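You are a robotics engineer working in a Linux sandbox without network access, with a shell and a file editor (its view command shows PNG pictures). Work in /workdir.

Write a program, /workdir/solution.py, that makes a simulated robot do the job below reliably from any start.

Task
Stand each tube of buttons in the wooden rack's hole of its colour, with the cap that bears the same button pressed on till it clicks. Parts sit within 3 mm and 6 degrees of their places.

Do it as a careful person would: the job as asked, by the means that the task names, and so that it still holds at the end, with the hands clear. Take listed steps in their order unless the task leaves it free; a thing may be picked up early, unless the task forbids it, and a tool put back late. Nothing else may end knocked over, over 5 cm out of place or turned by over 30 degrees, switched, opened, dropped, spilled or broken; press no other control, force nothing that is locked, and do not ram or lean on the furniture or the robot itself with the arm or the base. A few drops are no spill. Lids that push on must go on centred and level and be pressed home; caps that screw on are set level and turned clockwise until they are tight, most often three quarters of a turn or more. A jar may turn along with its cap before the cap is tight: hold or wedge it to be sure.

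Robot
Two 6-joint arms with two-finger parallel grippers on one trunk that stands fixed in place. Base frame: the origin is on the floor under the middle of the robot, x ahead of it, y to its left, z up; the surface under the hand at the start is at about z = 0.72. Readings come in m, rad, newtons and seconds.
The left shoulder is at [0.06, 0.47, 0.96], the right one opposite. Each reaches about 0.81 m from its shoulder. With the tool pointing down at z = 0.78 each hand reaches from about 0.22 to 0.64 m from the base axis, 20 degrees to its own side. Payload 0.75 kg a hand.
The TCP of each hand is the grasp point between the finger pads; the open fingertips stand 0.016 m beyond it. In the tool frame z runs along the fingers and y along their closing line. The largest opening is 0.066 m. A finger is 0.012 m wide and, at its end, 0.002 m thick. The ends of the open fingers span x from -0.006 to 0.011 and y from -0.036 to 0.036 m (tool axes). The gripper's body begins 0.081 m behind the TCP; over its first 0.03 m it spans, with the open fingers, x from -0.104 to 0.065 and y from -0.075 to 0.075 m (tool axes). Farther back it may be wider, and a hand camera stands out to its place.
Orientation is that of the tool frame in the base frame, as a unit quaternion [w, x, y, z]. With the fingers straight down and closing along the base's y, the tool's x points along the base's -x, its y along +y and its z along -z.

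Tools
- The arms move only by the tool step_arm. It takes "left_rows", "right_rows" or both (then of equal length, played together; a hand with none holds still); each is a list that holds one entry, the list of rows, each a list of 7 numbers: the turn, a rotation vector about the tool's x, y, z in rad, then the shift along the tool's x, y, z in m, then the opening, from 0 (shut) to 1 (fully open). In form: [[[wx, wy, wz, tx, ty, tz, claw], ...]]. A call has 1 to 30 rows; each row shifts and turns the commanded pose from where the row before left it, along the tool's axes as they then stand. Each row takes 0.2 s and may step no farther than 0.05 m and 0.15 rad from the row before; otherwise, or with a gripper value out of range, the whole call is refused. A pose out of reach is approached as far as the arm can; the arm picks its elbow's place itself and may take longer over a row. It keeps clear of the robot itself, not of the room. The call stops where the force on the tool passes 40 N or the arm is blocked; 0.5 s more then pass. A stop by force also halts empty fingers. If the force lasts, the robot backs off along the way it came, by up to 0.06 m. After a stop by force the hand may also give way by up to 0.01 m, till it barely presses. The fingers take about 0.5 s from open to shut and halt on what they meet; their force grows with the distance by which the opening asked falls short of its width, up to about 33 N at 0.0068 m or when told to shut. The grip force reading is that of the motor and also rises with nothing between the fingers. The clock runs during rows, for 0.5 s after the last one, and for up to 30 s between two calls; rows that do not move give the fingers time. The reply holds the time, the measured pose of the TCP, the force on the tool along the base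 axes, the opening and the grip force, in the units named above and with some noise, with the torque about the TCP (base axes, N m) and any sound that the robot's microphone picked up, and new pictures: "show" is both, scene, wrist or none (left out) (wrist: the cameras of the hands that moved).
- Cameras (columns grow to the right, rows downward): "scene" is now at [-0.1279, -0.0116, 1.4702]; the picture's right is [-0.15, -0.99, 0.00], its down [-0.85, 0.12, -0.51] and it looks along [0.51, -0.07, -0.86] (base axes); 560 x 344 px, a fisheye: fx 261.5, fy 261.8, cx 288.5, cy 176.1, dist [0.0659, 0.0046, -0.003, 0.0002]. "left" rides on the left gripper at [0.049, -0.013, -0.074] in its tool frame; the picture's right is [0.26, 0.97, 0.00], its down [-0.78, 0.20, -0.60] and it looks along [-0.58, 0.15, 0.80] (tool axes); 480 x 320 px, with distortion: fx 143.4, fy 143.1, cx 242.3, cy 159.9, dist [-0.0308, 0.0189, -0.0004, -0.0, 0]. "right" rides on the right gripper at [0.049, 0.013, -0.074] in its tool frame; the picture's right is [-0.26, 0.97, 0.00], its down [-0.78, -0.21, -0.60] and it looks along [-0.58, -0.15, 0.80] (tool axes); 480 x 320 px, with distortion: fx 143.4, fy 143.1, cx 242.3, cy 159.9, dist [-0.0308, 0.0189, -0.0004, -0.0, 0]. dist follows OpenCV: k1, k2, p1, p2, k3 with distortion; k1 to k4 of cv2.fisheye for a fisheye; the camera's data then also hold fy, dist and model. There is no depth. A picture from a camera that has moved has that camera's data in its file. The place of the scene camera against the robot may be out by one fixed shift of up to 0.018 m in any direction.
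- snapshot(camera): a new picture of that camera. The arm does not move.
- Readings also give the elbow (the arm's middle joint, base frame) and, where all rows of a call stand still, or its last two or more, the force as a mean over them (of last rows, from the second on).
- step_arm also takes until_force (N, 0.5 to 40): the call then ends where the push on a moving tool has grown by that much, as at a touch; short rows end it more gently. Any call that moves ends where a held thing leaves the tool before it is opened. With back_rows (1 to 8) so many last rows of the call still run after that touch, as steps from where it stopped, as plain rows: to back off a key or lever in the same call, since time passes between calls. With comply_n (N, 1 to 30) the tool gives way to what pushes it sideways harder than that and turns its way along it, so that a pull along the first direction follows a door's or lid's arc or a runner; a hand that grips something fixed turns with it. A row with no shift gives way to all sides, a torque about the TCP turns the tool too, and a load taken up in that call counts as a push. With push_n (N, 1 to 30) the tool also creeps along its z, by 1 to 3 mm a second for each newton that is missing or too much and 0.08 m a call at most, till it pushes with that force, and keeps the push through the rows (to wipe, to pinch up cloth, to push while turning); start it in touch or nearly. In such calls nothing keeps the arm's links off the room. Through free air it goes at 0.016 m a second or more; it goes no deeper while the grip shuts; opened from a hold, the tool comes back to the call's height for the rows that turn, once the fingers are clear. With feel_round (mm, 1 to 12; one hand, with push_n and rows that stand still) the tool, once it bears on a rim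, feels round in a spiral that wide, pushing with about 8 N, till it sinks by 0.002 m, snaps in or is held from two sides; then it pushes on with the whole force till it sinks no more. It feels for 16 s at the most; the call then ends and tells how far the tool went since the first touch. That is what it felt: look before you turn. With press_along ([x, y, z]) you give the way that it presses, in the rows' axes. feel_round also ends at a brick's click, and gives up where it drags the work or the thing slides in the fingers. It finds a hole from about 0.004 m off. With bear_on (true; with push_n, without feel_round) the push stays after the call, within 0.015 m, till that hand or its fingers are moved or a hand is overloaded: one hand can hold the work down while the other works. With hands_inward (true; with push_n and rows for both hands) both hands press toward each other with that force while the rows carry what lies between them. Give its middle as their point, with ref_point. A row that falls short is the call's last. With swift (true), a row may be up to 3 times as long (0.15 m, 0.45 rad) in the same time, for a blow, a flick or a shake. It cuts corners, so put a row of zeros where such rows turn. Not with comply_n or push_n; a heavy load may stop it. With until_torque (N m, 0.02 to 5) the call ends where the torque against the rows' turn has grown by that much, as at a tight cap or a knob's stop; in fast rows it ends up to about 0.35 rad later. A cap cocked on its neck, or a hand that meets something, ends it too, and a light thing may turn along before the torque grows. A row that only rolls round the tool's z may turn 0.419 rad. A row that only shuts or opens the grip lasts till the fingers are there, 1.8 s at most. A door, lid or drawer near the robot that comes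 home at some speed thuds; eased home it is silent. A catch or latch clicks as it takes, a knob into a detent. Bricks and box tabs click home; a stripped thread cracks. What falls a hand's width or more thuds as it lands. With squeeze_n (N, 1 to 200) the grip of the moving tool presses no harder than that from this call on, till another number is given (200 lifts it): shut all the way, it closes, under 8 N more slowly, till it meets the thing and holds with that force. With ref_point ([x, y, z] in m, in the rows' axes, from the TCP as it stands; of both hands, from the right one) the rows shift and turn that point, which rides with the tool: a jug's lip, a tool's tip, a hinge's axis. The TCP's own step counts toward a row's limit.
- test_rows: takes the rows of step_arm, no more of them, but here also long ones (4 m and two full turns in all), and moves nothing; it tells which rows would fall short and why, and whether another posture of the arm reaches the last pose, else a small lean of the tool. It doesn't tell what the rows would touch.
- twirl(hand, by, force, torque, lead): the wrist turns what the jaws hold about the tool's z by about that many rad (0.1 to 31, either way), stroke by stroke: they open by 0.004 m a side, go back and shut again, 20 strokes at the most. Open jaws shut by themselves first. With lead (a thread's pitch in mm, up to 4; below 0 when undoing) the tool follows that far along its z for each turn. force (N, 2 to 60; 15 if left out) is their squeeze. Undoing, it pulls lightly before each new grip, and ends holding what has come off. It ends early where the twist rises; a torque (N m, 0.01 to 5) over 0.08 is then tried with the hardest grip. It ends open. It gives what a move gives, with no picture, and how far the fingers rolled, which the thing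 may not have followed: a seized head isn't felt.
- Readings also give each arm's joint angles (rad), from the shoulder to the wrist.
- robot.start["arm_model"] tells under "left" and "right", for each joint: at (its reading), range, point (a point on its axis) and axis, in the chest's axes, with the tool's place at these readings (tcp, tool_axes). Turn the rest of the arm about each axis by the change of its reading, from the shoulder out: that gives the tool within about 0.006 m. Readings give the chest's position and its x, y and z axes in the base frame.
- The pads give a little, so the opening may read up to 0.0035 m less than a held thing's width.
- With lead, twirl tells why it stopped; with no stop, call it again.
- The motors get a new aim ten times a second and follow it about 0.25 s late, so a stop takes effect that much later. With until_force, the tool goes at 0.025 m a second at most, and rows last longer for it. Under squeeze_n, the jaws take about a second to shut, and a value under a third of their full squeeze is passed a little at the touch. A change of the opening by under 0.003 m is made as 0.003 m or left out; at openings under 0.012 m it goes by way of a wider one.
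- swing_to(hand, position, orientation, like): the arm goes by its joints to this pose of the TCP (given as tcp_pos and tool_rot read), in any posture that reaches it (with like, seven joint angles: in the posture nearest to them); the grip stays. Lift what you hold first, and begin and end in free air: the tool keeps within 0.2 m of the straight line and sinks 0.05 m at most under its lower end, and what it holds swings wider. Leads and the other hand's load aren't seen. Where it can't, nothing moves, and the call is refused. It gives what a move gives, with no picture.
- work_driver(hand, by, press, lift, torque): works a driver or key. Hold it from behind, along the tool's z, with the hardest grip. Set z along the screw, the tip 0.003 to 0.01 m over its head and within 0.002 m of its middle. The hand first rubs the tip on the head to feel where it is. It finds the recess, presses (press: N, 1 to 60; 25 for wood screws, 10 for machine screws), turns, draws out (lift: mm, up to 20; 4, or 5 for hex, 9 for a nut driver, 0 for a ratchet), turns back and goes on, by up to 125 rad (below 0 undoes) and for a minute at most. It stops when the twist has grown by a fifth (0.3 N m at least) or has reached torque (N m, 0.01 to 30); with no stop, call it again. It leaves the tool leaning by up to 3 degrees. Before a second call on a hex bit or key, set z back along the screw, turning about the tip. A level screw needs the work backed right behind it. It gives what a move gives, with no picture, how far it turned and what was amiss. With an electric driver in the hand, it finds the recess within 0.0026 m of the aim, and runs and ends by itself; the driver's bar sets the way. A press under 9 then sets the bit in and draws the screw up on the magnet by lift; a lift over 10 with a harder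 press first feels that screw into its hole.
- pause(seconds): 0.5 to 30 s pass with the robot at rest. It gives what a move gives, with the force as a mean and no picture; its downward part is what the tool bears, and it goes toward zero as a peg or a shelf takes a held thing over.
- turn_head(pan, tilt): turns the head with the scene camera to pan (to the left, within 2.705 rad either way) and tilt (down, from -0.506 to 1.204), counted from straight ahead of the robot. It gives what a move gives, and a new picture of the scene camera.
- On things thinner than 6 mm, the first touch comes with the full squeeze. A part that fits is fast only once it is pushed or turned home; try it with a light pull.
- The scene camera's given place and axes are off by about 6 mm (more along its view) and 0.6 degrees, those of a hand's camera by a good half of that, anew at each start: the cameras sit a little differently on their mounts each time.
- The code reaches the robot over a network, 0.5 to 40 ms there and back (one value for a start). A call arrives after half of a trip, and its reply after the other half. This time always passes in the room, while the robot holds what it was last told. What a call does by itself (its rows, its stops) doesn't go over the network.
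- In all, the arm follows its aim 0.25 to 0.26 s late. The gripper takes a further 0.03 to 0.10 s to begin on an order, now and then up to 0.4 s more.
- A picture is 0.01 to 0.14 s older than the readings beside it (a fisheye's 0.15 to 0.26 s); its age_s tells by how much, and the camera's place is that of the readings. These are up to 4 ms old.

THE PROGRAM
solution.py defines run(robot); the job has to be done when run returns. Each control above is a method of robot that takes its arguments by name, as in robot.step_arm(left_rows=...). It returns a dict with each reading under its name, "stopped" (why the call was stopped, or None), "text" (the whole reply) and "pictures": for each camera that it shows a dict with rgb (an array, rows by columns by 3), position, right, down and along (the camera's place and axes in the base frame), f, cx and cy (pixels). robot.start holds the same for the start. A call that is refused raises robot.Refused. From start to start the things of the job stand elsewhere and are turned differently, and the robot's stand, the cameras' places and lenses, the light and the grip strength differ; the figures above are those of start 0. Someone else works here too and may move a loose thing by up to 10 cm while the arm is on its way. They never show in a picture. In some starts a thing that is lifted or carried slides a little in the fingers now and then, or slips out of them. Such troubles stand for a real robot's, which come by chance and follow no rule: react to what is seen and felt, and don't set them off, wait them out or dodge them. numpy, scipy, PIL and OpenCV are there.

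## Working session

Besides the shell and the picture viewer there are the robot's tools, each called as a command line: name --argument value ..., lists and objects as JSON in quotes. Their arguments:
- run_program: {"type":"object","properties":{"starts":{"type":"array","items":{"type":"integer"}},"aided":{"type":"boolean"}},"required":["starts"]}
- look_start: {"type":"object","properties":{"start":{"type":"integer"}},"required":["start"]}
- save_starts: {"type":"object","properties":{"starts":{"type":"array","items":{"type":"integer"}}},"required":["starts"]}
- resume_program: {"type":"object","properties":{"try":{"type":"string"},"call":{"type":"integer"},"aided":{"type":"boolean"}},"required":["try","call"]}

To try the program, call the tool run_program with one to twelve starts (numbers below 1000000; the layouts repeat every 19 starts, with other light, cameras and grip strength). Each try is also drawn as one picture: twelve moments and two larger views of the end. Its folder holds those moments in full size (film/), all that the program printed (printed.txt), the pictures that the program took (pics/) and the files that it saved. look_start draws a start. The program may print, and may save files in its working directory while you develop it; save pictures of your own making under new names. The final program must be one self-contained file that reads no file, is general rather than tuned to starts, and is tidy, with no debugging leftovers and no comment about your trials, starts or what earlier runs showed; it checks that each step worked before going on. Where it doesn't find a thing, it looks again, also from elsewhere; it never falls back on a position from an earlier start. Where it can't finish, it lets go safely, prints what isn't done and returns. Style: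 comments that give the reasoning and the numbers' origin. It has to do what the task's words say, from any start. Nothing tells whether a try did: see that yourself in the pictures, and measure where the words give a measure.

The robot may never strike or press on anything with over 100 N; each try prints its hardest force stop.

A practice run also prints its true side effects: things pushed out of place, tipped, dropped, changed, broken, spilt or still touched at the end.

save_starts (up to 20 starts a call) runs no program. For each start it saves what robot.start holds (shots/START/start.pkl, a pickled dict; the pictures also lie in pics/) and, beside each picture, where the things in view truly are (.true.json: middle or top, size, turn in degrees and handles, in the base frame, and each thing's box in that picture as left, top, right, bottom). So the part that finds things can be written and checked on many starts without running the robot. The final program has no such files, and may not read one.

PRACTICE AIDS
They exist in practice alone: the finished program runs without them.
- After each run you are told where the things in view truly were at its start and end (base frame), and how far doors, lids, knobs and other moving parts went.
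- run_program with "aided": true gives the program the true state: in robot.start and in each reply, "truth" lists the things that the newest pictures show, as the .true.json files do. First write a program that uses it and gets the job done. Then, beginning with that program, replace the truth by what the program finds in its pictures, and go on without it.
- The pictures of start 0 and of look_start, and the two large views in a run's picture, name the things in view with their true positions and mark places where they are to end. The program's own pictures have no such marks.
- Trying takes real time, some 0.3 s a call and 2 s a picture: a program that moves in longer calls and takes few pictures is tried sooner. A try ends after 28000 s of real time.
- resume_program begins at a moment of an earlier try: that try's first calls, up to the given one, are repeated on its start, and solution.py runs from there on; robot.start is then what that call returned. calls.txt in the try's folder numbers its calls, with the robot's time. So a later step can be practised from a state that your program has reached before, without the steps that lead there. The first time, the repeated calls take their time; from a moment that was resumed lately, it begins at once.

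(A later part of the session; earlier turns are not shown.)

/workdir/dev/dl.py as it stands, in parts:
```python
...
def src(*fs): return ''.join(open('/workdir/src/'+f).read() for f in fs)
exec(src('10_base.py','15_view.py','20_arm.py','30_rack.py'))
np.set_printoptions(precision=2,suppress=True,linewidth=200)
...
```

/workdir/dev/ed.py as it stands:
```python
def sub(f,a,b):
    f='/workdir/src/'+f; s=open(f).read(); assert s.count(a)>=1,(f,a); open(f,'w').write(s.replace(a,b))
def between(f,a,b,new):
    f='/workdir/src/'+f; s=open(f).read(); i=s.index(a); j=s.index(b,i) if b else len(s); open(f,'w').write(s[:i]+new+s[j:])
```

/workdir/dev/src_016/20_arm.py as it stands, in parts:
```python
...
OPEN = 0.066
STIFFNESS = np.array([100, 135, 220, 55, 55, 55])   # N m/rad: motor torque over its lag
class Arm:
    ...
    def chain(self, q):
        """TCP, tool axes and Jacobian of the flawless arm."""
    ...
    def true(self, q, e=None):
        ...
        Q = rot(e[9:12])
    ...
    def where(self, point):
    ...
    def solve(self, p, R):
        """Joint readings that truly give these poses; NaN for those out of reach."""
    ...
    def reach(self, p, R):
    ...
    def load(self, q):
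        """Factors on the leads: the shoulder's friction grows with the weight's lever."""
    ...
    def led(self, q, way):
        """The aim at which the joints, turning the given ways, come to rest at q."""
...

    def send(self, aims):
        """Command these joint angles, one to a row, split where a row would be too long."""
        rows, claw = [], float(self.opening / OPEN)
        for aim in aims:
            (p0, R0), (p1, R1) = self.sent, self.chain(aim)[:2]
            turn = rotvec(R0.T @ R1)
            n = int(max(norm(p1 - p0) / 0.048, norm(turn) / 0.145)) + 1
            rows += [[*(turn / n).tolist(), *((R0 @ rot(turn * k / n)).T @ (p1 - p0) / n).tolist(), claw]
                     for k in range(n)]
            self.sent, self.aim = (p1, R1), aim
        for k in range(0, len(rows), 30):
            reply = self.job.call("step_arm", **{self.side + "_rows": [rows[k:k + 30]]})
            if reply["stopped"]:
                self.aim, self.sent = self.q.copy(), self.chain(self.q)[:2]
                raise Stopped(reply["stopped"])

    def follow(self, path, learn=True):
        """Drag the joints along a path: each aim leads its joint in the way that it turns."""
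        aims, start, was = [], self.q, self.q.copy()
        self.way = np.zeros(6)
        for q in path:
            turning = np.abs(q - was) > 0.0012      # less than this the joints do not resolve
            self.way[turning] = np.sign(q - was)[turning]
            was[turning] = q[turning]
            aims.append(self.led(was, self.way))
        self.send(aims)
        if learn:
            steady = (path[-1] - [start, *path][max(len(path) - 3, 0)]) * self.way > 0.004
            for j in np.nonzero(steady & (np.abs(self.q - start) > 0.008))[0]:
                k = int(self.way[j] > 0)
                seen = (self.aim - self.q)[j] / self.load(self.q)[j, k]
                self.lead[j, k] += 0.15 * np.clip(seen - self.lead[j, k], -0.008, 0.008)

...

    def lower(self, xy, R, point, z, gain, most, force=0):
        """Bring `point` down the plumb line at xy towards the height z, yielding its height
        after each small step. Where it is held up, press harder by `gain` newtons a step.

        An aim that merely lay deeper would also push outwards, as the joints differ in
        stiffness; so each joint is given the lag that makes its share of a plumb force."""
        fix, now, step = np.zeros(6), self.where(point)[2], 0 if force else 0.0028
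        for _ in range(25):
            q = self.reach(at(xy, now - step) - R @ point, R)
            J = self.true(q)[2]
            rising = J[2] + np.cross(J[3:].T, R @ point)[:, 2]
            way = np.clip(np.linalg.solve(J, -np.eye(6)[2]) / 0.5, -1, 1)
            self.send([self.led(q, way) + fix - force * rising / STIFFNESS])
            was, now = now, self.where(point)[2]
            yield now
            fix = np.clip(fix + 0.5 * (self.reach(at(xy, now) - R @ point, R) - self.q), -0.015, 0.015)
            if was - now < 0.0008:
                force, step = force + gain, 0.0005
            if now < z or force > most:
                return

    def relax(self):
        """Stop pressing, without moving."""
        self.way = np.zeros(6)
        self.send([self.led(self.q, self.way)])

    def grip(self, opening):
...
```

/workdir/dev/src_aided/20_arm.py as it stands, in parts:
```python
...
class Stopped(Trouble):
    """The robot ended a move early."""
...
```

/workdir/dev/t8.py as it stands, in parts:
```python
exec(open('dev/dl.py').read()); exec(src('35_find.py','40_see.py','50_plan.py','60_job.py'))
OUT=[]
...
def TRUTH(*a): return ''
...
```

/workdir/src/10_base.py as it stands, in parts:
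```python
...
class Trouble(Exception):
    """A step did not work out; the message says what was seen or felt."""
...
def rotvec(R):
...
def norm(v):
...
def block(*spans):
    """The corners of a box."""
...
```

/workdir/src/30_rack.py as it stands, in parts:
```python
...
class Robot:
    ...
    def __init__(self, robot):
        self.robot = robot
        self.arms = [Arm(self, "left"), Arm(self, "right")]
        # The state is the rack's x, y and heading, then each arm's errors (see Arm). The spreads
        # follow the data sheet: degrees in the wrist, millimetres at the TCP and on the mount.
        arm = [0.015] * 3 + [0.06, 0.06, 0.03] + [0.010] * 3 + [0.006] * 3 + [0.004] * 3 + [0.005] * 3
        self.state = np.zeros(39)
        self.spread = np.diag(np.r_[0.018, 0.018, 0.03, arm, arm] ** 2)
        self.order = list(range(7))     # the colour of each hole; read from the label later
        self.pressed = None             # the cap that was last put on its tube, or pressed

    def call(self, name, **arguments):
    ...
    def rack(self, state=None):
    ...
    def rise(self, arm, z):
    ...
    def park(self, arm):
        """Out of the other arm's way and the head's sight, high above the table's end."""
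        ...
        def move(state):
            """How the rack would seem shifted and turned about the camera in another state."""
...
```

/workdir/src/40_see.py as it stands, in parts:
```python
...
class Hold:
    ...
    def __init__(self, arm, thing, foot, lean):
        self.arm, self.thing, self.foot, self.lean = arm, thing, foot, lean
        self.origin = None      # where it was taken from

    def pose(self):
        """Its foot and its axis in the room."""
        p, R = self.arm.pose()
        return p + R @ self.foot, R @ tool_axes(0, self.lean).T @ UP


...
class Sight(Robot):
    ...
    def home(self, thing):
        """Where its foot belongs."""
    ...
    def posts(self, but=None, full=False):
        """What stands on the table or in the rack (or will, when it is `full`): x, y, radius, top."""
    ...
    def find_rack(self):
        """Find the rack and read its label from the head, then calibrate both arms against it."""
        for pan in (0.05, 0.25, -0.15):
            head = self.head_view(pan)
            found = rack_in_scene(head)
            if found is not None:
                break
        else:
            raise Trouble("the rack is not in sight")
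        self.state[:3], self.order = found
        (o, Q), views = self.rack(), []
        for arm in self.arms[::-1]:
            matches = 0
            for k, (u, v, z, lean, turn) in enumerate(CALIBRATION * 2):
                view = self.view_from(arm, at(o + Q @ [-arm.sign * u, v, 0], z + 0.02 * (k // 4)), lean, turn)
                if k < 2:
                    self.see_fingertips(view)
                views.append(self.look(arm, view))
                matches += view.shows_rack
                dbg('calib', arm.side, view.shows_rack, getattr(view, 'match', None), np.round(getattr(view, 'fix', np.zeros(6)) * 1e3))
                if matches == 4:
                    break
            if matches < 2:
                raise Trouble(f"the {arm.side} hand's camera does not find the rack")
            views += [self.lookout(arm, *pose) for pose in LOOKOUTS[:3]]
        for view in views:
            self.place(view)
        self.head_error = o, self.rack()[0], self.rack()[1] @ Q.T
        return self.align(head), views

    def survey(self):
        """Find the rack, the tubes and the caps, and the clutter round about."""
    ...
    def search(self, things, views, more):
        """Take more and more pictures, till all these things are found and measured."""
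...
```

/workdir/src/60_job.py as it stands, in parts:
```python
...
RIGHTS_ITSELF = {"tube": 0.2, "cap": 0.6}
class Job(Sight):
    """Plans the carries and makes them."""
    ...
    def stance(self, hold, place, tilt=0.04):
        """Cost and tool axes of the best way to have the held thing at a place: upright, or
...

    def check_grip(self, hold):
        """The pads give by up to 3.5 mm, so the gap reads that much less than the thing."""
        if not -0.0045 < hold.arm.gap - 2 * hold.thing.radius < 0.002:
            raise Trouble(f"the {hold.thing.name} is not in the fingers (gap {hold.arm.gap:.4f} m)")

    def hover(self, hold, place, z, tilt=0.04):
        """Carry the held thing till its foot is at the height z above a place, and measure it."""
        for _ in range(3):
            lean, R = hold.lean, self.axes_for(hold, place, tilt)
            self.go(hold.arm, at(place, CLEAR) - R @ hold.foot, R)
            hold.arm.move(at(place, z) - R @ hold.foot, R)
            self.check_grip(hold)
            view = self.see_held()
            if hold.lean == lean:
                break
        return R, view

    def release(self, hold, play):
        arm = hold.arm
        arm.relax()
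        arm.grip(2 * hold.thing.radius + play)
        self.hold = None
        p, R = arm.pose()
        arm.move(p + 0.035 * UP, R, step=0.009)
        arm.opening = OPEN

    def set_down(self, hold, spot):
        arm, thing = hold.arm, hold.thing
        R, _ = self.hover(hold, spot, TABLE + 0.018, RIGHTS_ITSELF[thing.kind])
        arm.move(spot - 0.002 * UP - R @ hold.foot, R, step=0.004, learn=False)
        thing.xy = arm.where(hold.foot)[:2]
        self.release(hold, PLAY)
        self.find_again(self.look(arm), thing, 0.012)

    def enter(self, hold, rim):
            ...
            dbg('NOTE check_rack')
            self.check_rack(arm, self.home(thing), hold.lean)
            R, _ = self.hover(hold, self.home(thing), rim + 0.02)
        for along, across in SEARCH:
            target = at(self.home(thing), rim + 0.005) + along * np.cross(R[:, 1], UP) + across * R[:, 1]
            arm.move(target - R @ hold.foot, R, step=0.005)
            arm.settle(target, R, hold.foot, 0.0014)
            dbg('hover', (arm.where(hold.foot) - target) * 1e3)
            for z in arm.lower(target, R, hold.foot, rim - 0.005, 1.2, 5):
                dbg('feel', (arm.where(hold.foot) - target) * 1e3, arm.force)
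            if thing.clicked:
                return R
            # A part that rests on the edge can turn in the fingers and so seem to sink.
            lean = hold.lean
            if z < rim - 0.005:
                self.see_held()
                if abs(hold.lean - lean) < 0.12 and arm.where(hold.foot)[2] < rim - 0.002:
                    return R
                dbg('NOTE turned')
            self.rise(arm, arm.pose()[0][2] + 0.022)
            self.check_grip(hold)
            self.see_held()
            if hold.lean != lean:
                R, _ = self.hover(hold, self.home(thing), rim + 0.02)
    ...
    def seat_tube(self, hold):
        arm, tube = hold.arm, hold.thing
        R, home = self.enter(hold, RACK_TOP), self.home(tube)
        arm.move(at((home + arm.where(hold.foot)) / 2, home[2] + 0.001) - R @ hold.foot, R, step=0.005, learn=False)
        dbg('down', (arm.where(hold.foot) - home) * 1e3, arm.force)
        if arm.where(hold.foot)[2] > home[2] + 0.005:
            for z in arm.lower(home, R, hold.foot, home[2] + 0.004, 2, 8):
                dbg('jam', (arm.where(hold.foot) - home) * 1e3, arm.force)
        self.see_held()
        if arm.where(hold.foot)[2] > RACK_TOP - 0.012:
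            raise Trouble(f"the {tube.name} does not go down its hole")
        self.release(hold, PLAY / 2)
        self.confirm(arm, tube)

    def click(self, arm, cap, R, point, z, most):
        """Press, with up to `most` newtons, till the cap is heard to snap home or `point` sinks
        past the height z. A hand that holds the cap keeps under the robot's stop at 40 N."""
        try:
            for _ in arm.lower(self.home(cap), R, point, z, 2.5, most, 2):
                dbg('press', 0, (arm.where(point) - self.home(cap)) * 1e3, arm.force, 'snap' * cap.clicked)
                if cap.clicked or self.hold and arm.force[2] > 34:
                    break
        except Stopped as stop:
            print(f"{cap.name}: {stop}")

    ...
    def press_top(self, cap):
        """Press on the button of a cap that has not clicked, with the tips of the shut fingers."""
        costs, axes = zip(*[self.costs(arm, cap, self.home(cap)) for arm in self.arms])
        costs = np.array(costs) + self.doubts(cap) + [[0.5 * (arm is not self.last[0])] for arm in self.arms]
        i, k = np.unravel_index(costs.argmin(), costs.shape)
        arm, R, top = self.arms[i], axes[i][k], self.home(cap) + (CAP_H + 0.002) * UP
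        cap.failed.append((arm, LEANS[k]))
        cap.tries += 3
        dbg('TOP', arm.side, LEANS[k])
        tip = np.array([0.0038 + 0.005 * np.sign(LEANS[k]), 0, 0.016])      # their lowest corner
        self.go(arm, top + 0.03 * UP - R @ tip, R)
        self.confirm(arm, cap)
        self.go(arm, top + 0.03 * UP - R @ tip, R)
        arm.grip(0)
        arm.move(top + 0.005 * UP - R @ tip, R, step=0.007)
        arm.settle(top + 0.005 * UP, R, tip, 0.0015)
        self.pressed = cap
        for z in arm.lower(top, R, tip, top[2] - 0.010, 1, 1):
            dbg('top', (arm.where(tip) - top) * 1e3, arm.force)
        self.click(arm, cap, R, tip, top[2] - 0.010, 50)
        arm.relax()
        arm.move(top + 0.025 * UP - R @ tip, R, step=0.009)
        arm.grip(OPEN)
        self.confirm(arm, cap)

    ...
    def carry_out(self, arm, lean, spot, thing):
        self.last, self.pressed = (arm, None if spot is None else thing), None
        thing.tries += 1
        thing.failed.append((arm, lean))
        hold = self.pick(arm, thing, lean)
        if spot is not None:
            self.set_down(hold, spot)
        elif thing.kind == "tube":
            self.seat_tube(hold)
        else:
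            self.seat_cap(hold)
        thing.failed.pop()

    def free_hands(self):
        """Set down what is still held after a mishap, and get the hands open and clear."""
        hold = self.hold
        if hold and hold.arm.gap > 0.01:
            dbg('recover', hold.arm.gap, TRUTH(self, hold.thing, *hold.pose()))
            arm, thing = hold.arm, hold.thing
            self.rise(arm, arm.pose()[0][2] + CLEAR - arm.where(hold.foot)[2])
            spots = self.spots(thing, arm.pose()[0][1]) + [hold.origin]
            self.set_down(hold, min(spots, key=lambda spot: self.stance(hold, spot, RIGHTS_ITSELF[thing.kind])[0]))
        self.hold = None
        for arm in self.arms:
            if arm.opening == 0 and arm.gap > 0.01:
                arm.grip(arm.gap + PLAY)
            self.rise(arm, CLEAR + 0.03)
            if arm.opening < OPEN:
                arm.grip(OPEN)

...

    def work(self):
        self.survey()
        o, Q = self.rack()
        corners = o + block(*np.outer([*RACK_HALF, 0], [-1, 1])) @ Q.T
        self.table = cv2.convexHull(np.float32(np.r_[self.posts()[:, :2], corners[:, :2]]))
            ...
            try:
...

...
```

resume_program --try "018_start1001" --call 45 --aided true

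```text
start 1001: the program ran to its end; ended at 106 s after 9 calls; force stops 0; side effects: tb black is still touched; picture: runs/019_start1001/film.png
truly, at the start (base frame, m): tube rack middle [0.515, -0.002, 0.742], turned -89.0 degrees; black button tube middle [0.337, 0.104, 0.76], turned 85.0 degrees; blue button tube middle [0.468, 0.314, 0.76], turned -156.0 degrees; green button tube middle [0.407, -0.008, 0.76], turned -146.0 degrees; yellow button tube middle [0.347, -0.035, 0.76], turned -7.0 degrees; orange button tube middle [0.413, 0.159, 0.76], turned 153.0 degrees; red button tube middle [0.384, 0.233, 0.76], turned -39.0 degrees; pink button tube middle [0.4, 0.084, 0.76], turned 18.0 degrees; black button cap middle [0.408, -0.076, 0.728], turned -52.0 degrees; blue button cap middle [0.325, -0.132, 0.728], turned -134.0 degrees; green button cap middle [0.503, -0.26, 0.728], turned 15.0 degrees; yellow button cap middle [0.384, -0.325, 0.728], turned 114.0 degrees; orange button cap middle [0.398, -0.416, 0.728], turned -40.0 degrees; red button cap middle [0.426, -0.205, 0.728], turned 92.0 degrees; pink button cap middle [0.407, -0.26, 0.728], turned 4.0 degrees; thread spool middle [0.57, -0.26, 0.741], turned -90.0 degrees
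truly, at the end (base frame, m): tube rack middle [0.515, -0.002, 0.742], turned -89.0 degrees; black button tube middle [0.341, 0.097, 0.895], turned 93.0 degrees; blue button tube middle [0.468, 0.314, 0.76], turned -156.0 degrees; green button tube middle [0.407, -0.008, 0.76], turned -146.0 degrees; yellow button tube middle [0.347, -0.035, 0.76], turned -7.0 degrees; orange button tube middle [0.413, 0.159, 0.76], turned 153.0 degrees; red button tube middle [0.384, 0.233, 0.76], turned -39.0 degrees; pink button tube middle [0.4, 0.084, 0.76], turned 18.0 degrees; black button cap middle [0.408, -0.076, 0.728], turned -52.0 degrees; blue button cap middle [0.325, -0.132, 0.728], turned -134.0 degrees; green button cap middle [0.503, -0.26, 0.728], turned 15.0 degrees; yellow button cap middle [0.384, -0.325, 0.728], turned 114.0 degrees; orange button cap middle [0.398, -0.416, 0.728], turned -40.0 degrees; red button cap middle [0.426, -0.205, 0.728], turned 92.0 degrees; pink button cap middle [0.407, -0.26, 0.728], turned 4.0 degrees; sorting tub lid middle [0.635, 0.175, 0.723], turned -6.0 degrees
None ['left_tcp_pos: [0.3378, 0.0982, 0.9062]', 'left_finger_gap: 0.0294', 'right_tcp_pos: [0.335, -0.4084, 1.0199]', 'right_finger_gap: 0.0659']
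None ['left_tcp_pos: [0.3439, 0.0966, 0.9271]', 'left_finger_gap: 0.0294', 'right_tcp_pos: [0.335, -0.4085, 1.02]', 'right_finger_gap: 0.0659']
None ['left_tcp_pos: [0.3339, 0.0971, 0.9284]', 'left_finger_gap: 0.0294', 'right_tcp_pos: [0.335, -0.4085, 1.0201]', 'right_finger_gap: 0.0659']
None ['left_tcp_pos: [0.3378, 0.0934, 0.9242]', 'left_finger_gap: 0.0294', 'right_tcp_pos: [0.3349, -0.4085, 1.0202]', 'right_finger_gap: 0.0659']
None ['left_tcp_pos: [0.3422, 0.0927, 0.9248]', 'left_finger_gap: 0.0294', 'right_tcp_pos: [0.3349, -0.4085, 1.0203]', 'right_finger_gap: 0.0659']
None ['left_tcp_pos: [0.3396, 0.0908, 0.9261]', 'left_finger_gap: 0.0294', 'right_tcp_pos: [0.3349, -0.4085, 1.0204]', 'right_finger_gap: 0.0659']
None ['left_tcp_pos: [0.3417, 0.092, 0.9244]', 'left_finger_gap: 0.0292', 'right_tcp_pos: [0.3352, -0.4086, 1.0203]', 'right_finger_gap: 0.0659']
None ['left_tcp_pos: [0.342, 0.0921, 0.9237]', 'left_finger_gap: 0.0292', 'right_tcp_pos: [0.3352, -0.4086, 1.0203]', 'right_finger_gap: 0.0659']
None ['left_tcp_pos: [0.3419, 0.0923, 0.9233]', 'left_finger_gap: 0.0292', 'right_tcp_pos: [0.3351, -0.4086, 1.0203]', 'right_finger_gap: 0.0659']
```

```bash
cd /workdir && cat > solution.py <<'E'
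import numpy as np
def brief(r, side):
    print(r.get('stopped'), [l for l in r['text'].splitlines() if 'heard' in l or 'stop' in l or l.startswith(side) and ('tcp' in l or 'gap' in l or 'grip' in l)])
def run(robot):
    s = robot.start
    side = min(('left', 'right'), key=lambda k: s[k + '_finger_gap'])
    key = side + '_rows'
    brief(robot.step_arm(**{key: [[[0, 0, 0, 0, 0, -0.0135, 0.66]] * 1 + [[0] * 6 + [0.66]] * 3]}), side)
    brief(robot.step_arm(**{key: [[[0, 0, 0, 0, 0, 0, 0]] * 5]}, squeeze_n=1), side)
    brief(robot.step_arm(**{key: [[[0, 0, 0, 0, 0, -0.01, 0]] * 6]}), side)
    for k in range(4):
        r = robot.step_arm(**{key: [[[0, 0, 0, 0, 0, -0.14, 0], [0] * 7, [0, 0, 0, 0, 0, 0.14, 0], [0] * 7] * 3]}, swift=True)
        brief(r, side)
        if r['stopped'] or r[side + '_finger_gap'] < 0.01:
            break
    for k in range(2):
        brief(robot.step_arm(**{key: [[[0, 0, 0, 0, 0, 0, 0]] * 5]}), side)
E
python3 - <<'E'
import pickle
L=pickle.load(open('/workdir/runs/018_start1001/log.pkl','rb'))
for i in range(38,46): print(i,L[i][0],L[i][2].get('left_finger_gap'),L[i][2].get('left_grip_force'),L[i][2].get('left_tcp_pos'))
E
```

```text
38 step_arm 0.044 0.0 [0.3363, 0.0957, 0.7893]
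39 step_arm 0.044 0.2 [0.3361, 0.0962, 0.787]
40 step_arm 0.044 0.0 [0.337, 0.0967, 0.7864]
41 snapshot None None None
42 step_arm 0.0286 33.1 [0.3371, 0.0976, 0.7863]
43 snapshot None None None
44 step_arm 0.0286 32.6 [0.3379, 0.0989, 0.9051]
45 snapshot None None None
```

resume_program --try "018_start1001" --call 41 --aided true

```text
start 1001: the program ran to its end; ended at 101 s after 9 calls; force stops 0; side effects: tb black is still touched; picture: runs/020_start1001/film.png
truly, at the start (base frame, m): tube rack middle [0.515, -0.002, 0.742], turned -89.0 degrees; black button tube middle [0.337, 0.104, 0.76], turned 85.0 degrees; blue button tube middle [0.468, 0.314, 0.76], turned -156.0 degrees; green button tube middle [0.407, -0.008, 0.76], turned -146.0 degrees; yellow button tube middle [0.347, -0.035, 0.76], turned -7.0 degrees; orange button tube middle [0.413, 0.159, 0.76], turned 153.0 degrees; red button tube middle [0.384, 0.233, 0.76], turned -39.0 degrees; pink button tube middle [0.4, 0.084, 0.76], turned 18.0 degrees; black button cap middle [0.408, -0.076, 0.728], turned -52.0 degrees; blue button cap middle [0.325, -0.132, 0.728], turned -134.0 degrees; green button cap middle [0.503, -0.26, 0.728], turned 15.0 degrees; yellow button cap middle [0.384, -0.325, 0.728], turned 114.0 degrees; orange button cap middle [0.398, -0.416, 0.728], turned -40.0 degrees; red button cap middle [0.426, -0.205, 0.728], turned 92.0 degrees; pink button cap middle [0.407, -0.26, 0.728], turned 4.0 degrees; thread spool middle [0.57, -0.26, 0.741], turned -90.0 degrees
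truly, at the end (base frame, m): tube rack middle [0.515, -0.002, 0.742], turned -89.0 degrees; black button tube middle [0.338, 0.106, 0.829], turned 92.0 degrees; blue button tube middle [0.468, 0.314, 0.76], turned -156.0 degrees; green button tube middle [0.407, -0.008, 0.76], turned -146.0 degrees; yellow button tube middle [0.347, -0.035, 0.76], turned -7.0 degrees; orange button tube middle [0.413, 0.159, 0.76], turned 153.0 degrees; red button tube middle [0.384, 0.233, 0.76], turned -39.0 degrees; pink button tube middle [0.4, 0.084, 0.76], turned 18.0 degrees; black button cap middle [0.408, -0.076, 0.728], turned -52.0 degrees; blue button cap middle [0.325, -0.132, 0.728], turned -134.0 degrees; green button cap middle [0.503, -0.26, 0.728], turned 15.0 degrees; yellow button cap middle [0.384, -0.325, 0.728], turned 114.0 degrees; orange button cap middle [0.398, -0.416, 0.728], turned -40.0 degrees; red button cap middle [0.426, -0.205, 0.728], turned 92.0 degrees; pink button cap middle [0.407, -0.26, 0.728], turned 4.0 degrees; sorting tub lid middle [0.635, 0.175, 0.723], turned -6.0 degrees
None ['left_tcp_pos: [0.3331, 0.1035, 0.7841]', 'left_finger_gap: 0.044', 'left_grip_force: 0.2']
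None ['left_tcp_pos: [0.3332, 0.1039, 0.7845]', 'left_finger_gap: 0.0297', 'left_grip_force: 2.0']
None ['left_tcp_pos: [0.3276, 0.112, 0.8414]', 'left_finger_gap: 0.0297', 'left_grip_force: 2.0']
None ['left_tcp_pos: [0.3363, 0.1134, 0.8602]', 'left_finger_gap: 0.0294', 'left_grip_force: 1.0']
None ['left_tcp_pos: [0.3224, 0.1144, 0.8622]', 'left_finger_gap: 0.0294', 'left_grip_force: 2.2']
None ['left_tcp_pos: [0.3269, 0.1088, 0.8564]', 'left_finger_gap: 0.0294', 'left_grip_force: 1.2']
None ['left_tcp_pos: [0.3329, 0.1077, 0.8569]', 'left_finger_gap: 0.0294', 'left_grip_force: 0.8']
None ['left_tcp_pos: [0.3328, 0.1077, 0.856]', 'left_finger_gap: 0.0294', 'left_grip_force: 1.5']
None ['left_tcp_pos: [0.3328, 0.108, 0.8556]', 'left_finger_gap: 0.0294', 'left_grip_force: 1.6']
```

```bash
cd /workdir && cat > solution.py <<'E'
import numpy as np
def brief(r, side):
    print(r.get('stopped'), [l for l in r['text'].splitlines() if 'heard' in l or 'stop' in l or l.startswith(side) and ('tcp' in l or 'gap' in l or 'grip' in l)])
def run(robot):
    s = robot.start
    side = 'left'
    key = side + '_rows'
    brief(robot.step_arm(**{key: [[[0] * 6 + [0.6]] * 3]}), side)
    brief(robot.step_arm(**{key: [[[0, 0, 0, 0, 0, 0, 0]] * 5]}, squeeze_n=3), side)
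    brief(robot.step_arm(**{key: [[[0, 0, 0, 0, 0, -0.005, 0]] * 3]}), side)
    brief(robot.step_arm(**{key: [[[0, 0, 0, 0.01, 0, 0, 0]] * 12]}), side)
    for k in range(2):
        brief(robot.step_arm(**{key: [[[0, 0, 0, 0, 0, 0, 0]] * 5]}), side)
E
```

```text
(no output)
```

resume_program --try "018_start1001" --call 55

```text
start 1001: the program ran to its end; ended at 104 s after 6 calls; force stops 0; side effects: none; picture: runs/021_start1001/film.png
truly, at the start (base frame, m): tube rack middle [0.515, -0.002, 0.742], turned -89.0 degrees; black button tube middle [0.337, 0.104, 0.76], turned 85.0 degrees; blue button tube middle [0.468, 0.314, 0.76], turned -156.0 degrees; green button tube middle [0.407, -0.008, 0.76], turned -146.0 degrees; yellow button tube middle [0.347, -0.035, 0.76], turned -7.0 degrees; orange button tube middle [0.413, 0.159, 0.76], turned 153.0 degrees; red button tube middle [0.384, 0.233, 0.76], turned -39.0 degrees; pink button tube middle [0.4, 0.084, 0.76], turned 18.0 degrees; black button cap middle [0.408, -0.076, 0.728], turned -52.0 degrees; blue button cap middle [0.325, -0.132, 0.728], turned -134.0 degrees; green button cap middle [0.503, -0.26, 0.728], turned 15.0 degrees; yellow button cap middle [0.384, -0.325, 0.728], turned 114.0 degrees; orange button cap middle [0.398, -0.416, 0.728], turned -40.0 degrees; red button cap middle [0.426, -0.205, 0.728], turned 92.0 degrees; pink button cap middle [0.407, -0.26, 0.728], turned 4.0 degrees; thread spool middle [0.57, -0.26, 0.741], turned -90.0 degrees
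truly, at the end (base frame, m): tube rack middle [0.513, 0.001, 0.742], turned -88.0 degrees; black button tube middle [0.517, 0.157, 0.774], turned 118.0 degrees; blue button tube middle [0.468, 0.314, 0.76], turned -156.0 degrees; green button tube middle [0.407, -0.008, 0.76], turned -146.0 degrees; yellow button tube middle [0.347, -0.035, 0.76], turned -7.0 degrees; orange button tube middle [0.413, 0.159, 0.76], turned 153.0 degrees; red button tube middle [0.384, 0.233, 0.76], turned -39.0 degrees; pink button tube middle [0.4, 0.084, 0.76], turned 18.0 degrees; black button cap middle [0.408, -0.076, 0.728], turned -52.0 degrees; blue button cap middle [0.325, -0.132, 0.728], turned -134.0 degrees; green button cap middle [0.503, -0.26, 0.728], turned 15.0 degrees; yellow button cap middle [0.384, -0.325, 0.728], turned 114.0 degrees; orange button cap middle [0.398, -0.416, 0.728], turned -40.0 degrees; red button cap middle [0.426, -0.205, 0.728], turned 92.0 degrees; pink button cap middle [0.407, -0.26, 0.728], turned 4.0 degrees; sorting tub lid middle [0.635, 0.175, 0.723], turned -6.0 degrees
None ['left_tcp_pos: [0.5239, 0.1498, 0.8236]', 'left_finger_gap: 0.0394', 'left_grip_force: 0.1']
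None ['left_tcp_pos: [0.5235, 0.1497, 0.8237]', 'left_finger_gap: 0.0294', 'left_grip_force: 4.1']
None ['left_tcp_pos: [0.5221, 0.1513, 0.8235]', 'left_finger_gap: 0.0294', 'left_grip_force: 4.7']
stopped in row 6 (left hand): the held thing left the tool; the commanded pose is now the measured one ['left_tcp_pos: [0.4753, 0.1819, 0.8086]', 'left_finger_gap: 0.0095', 'left_grip_force: 0.1', 'stopped in row 6 (left hand): the held thing left the tool; the commanded pose is now the measured one']
None ['left_tcp_pos: [0.4755, 0.1816, 0.8086]', 'left_finger_gap: 0.0', 'left_grip_force: 25.5']
None ['left_tcp_pos: [0.4755, 0.1816, 0.8086]', 'left_finger_gap: 0.0', 'left_grip_force: 26.0']
```

```bash
cd /workdir && cat > /tmp/fe.py <<'E'
import glob,re,json,collections,numpy as np
def vec(l,k=0): return np.array(json.loads(re.findall(r'(\[[-\d][^\]\[]*,[^\]\[]*\])',l)[k]))
C=collections.defaultdict(collections.Counter); turned=[]
for f in sorted(glob.glob('runs/01[678]*/dbg.txt')):
    L=[l for l in open(f) if len(l.split())>1]
    for i,l in enumerate(L):
        w=l.split()
        if w[1]=='PLAN': kind=w[3];lean=float(w[6])
        if w[1]=='hover':
            zs=[vec(l)[2]]; j=i+1; off=[]
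            while L[j].split()[1]=='feel': zs.append(vec(L[j])[2]); off.append(vec(L[j])[:2]); j+=1
            inc=int((-np.diff(zs)<0.8).sum())
            nxt=[m.split()[1] for m in L[j:j+3]]
            ok=not('hover' in nxt[:3] or 'NOTE' in nxt[:2] or nxt[1]=='held' and kind=='cap')
            dl=0
            if nxt[0]=='held':
                dl=float(L[j].split()[7]); tilt=re.search(r'/(\S+)$',L[j].strip()); tilt=tilt.group(1) if tilt else '?'
                if kind=='cap' and tilt not in '?0123' : turned.append((f[5:-8],w[0],lean,inc,round(dl,2),tilt,ok))
            C[kind,ok][inc]+=1
for k in sorted(C): print(k,sorted(C[k].items()))
for t in turned: print(t)
E
python3 /tmp/fe.py
```

```text
('cap', False) [(4, 1), (5, 17)]
('cap', True) [(0, 124), (1, 46), (2, 16), (3, 4), (4, 6)]
('tube', True) [(0, 174), (1, 16), (2, 6)]
('017_start104', '[471]', 0.6, 1, 0.0, '4', True)
('017_start306', '[313]', 0.2, 2, 0.0, '5', True)
('017_start508', '[377]', 0.6, 5, -0.13, '6', False)
('017_start609', '[410]', 0.4, 1, 0.0, '5', True)
('017_start710', '[623]', 0.7, 5, -0.17, '7', False)
('017_start710', '[637]', 0.7, 5, 0.0, '7', False)
('017_start710', '[648]', 0.7, 3, 0.0, '7', True)
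('017_start811', '[334]', 0.3, 1, 0.0, '4', True)
('018_start1002', '[453]', 0.6, 5, -0.14, '7', False)
('018_start1004', '[354]', 0.2, 1, 0.0, '4', True)
('018_start1007', '[372]', 0.5, 1, 0.0, '6', True)
('018_start1012', '[314]', 0.3, 1, 0.12, '7', True)
('018_start1012', '[351]', 0.3, 1, 0.0, '4', True)
```

```bash
cd /workdir && cp -r src dev/src_018 && cat > /tmp/e.py <<'E'
import sys; sys.path.insert(0,'dev')
from ed import *
between('20_arm.py','    def lower(self','    def relax','''    def lower(self, xy, R, point, z, gain, most, force=0, enough=lambda: False):
        """Bring `point` down the plumb line at xy in small steps, till it is below the height z.
        Where it is held up, press harder by `gain` newtons a step, up to `most`.

        An aim that merely lay deeper would also push outwards, as the joints differ in
        stiffness; so each joint is given the lag that makes its share of a plumb force."""
        fix, now, step = np.zeros(6), self.where(point)[2], 0 if force else 0.0028
        for _ in range(25):
            q = self.reach(at(xy, now - step) - R @ point, R)
            J = self.true(q)[2]
            rising = J[2] + np.cross(J[3:].T, R @ point)[:, 2]
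            way = np.clip(np.linalg.solve(J, -np.eye(6)[2]) / 0.5, -1, 1)
            self.send([self.led(q, way) + fix - force * rising / STIFFNESS])
            was, now = now, self.where(point)[2]
            dbg('press 0' if gain > 2.2 else 'feel' if gain > 1.1 else 'top', (self.where(point) - xy) * 1e3, self.force, 'snap' * bool(self.job.pressed and self.job.pressed.clicked))
            fix = np.clip(fix + 0.5 * (self.reach(at(xy, now) - R @ point, R) - self.q), -0.015, 0.015)
            if was - now < 0.0008:      # less than a third of a free step
                force, step = force + gain, 0.0005
            if now < z or force > most or enough():
                return

''')
between('60_job.py','''            for z in arm.lower(target''','''            if thing.clicked''','''            arm.lower(target, R, hold.foot, rim - 0.005, 1.2, 4)    # more would cock a cap in the pads
''')
sub('60_job.py','''            if z < rim - 0.005:
''','''            if arm.where(hold.foot)[2] < rim - 0.005:
''')
between('60_job.py','''            for z in arm.lower(home''','''        if arm.where(hold.foot)[2] > RACK_TOP - 0.012''','''            arm.lower(home, R, hold.foot, home[2] + 0.004, 2, 8)
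''')
between('60_job.py','''            for _ in arm.lower(self.home(cap)''','''        except Stopped''','''            arm.lower(self.home(cap), R, point, z, 2.5, most, 2,
                      lambda: cap.clicked or self.hold and arm.force[2] > 34)
''')
between('60_job.py','''        for z in arm.lower(top''','''        self.click(arm, cap, R, tip''','''        arm.lower(top, R, tip, top[2] - 0.010, 1, 1)
''')
between('60_job.py','    def check_grip','    def hover','''    def check_grip(self, hold):
        if not hold.firm():
            raise Trouble(f"the {hold.thing.name} is not in the fingers (gap {hold.arm.gap:.4f} m)")

''')
sub('40_see.py','''        self.origin = None      # where it was taken from
''','''        self.origin = None      # where it was taken from
        self.tries = 0          # to set it down after a mishap

    def firm(self):
        """The pads give by up to 3.5 mm, so the gap reads that much less than the thing."""
        return -0.0045 < self.arm.gap - 2 * self.thing.radius < 0.002
''')
between('60_job.py','    def set_down','        arm.move(spot','''    def set_down(self, hold, spot, tilt):
        arm, thing = hold.arm, hold.thing
        R, _ = self.hover(hold, spot, TABLE + 0.018, tilt)
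''')
sub('60_job.py','''            self.set_down(hold, spot)
''','''            self.set_down(hold, spot, RIGHTS_ITSELF[thing.kind])
''')
between('60_job.py','    def free_hands','        self.hold = None\n        for arm','''    def free_hands(self):
        """Set down what is still held after a mishap, and get the hands open and clear."""
        if hold := self.hold:
            arm, thing = hold.arm, hold.thing
            self.rise(arm, arm.pose()[0][2] + CLEAR - arm.where(hold.foot)[2])
            arm.grip(0)         # fingers that have lost their thing need time to show it
            dbg('recover', hold.arm.gap, TRUTH(self, hold.thing, *hold.pose()))
            if hold.firm():
                hold.tries += 1
                tilt = RIGHTS_ITSELF[thing.kind] * hold.tries       # at worst it is laid down
                spots = self.spots(thing, arm.pose()[0][1]) + [hold.origin]
                self.set_down(hold, min(spots, key=lambda spot: self.stance(hold, spot, tilt)[0]), tilt)
''')
between('60_job.py','    def work(self)',None,'''    def start(self):
        """Find everything. Only where the things and the rack stand is it surely table."""
        self.survey()
        o, Q = self.rack()
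        corners = o + block(*np.outer([*RACK_HALF, 0], [-1, 1])) @ Q.T
        self.table = cv2.convexHull(np.float32(np.r_[self.posts()[:, :2], corners[:, :2]]))
        dbg('rack', self.state[:3], self.order)

    def leave(self):
        self.free_hands()
        for arm in self.arms:
            self.park(arm)

    def repeat(self, step, times):
        """Take a step again as long as it goes wrong or has more to do; whether it came to its end."""
        for _ in range(times):
            try:
                if not step():
                    return True
            except (Trouble, self.robot.Refused, np.linalg.LinAlgError) as trouble:
                dbg('TROUBLE', '. .', str(trouble))
                print(trouble)
        return False


def run(robot):
    job = Job(robot)
    if job.repeat(job.start, 3):
        job.repeat(job.advance, 80)     # 14 things take about 20 steps
    job.repeat(job.leave, 6)
    undone = [thing.name + " not clicked" * thing.done for thing in job.things
              if not thing.done or thing.kind == "cap" and not thing.clicked]
    print("not done: " + ", ".join(undone) if undone else "all seven tubes stand capped in their holes")
''')
sub('30_rack.py','''        self.state = np.zeros(39)
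        self.spread = np.diag(np.r_[0.018, 0.018, 0.03, arm, arm] ** 2)
''','''        self.state = np.zeros(39)
        self.spread = self.prior = np.diag(np.r_[0.018, 0.018, 0.03, arm, arm] ** 2)
''')
sub('40_see.py','''        self.state[:3], self.order = found
''','''        self.state, self.spread, self.order = np.r_[found[0], np.zeros(36)], self.prior.copy(), found[1]
''')
between('20_arm.py','    def send(self','    def follow','''    def send(self, aims):
        """Command these joint angles, one to a row, split where a row would be too long."""
        rows, poses, claw = [], [self.sent], float(self.opening / OPEN)
        for aim in aims:
            (p0, R0), (p1, R1) = poses[-1], self.chain(aim)[:2]
            turn = rotvec(R0.T @ R1)
            n = int(max(norm(p1 - p0) / 0.048, norm(turn) / 0.145)) + 1     # limits: 0.05 m, 0.15 rad
            for k in np.arange(1, n + 1) / n:
                rows.append([*(turn / n).tolist(), *(poses[-1][1].T @ (p1 - p0) / n).tolist(), claw])
                poses.append((p0 + k * (p1 - p0), R0 @ rot(k * turn)))
        for k in range(0, len(rows), 30):
            reply = self.job.call("step_arm", **{self.side + "_rows": [rows[k:k + 30]]})
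            if reply["stopped"]:        # the robot then goes on from the pose that it measures
                self.aim, self.sent = self.q.copy(), self.chain(self.q)[:2]
                raise Stopped(reply["stopped"])
            self.sent = poses[min(k + 30, len(rows))]
        self.aim = aims[-1]

''')
E
python3 /tmp/e.py && cat > dev/final.py <<'E'
import re,glob
out=[]
for f in sorted(glob.glob('/workdir/src/*.py')):
    for l in open(f):
        if l.strip().startswith('dbg(') or l.rstrip().endswith('# DEV'): continue
        out.append(l)
s=''.join(out)
assert not re.search(r'dbg|TRUTH|truth|DEV',s)
open('/workdir/solution.py','w').write(s)
compile(s,'solution.py','exec')
print(len(out),'lines; over 110:',[(i+1,len(l)-1) for i,l in enumerate(out) if len(l)>111])
E
python3 dev/final.py
```

```text
1669 lines; over 110: [(259, 116), (370, 112), (550, 116), (752, 117), (774, 118), (775, 124), (823, 113), (838, 113), (874, 112), (878, 128), (921, 112), (1000, 119), (1001, 119), (1015, 115), (1146, 115), (1266, 113), (1392, 114), (1396, 111), (1421, 111), (1435, 122), (1530, 116)]
```

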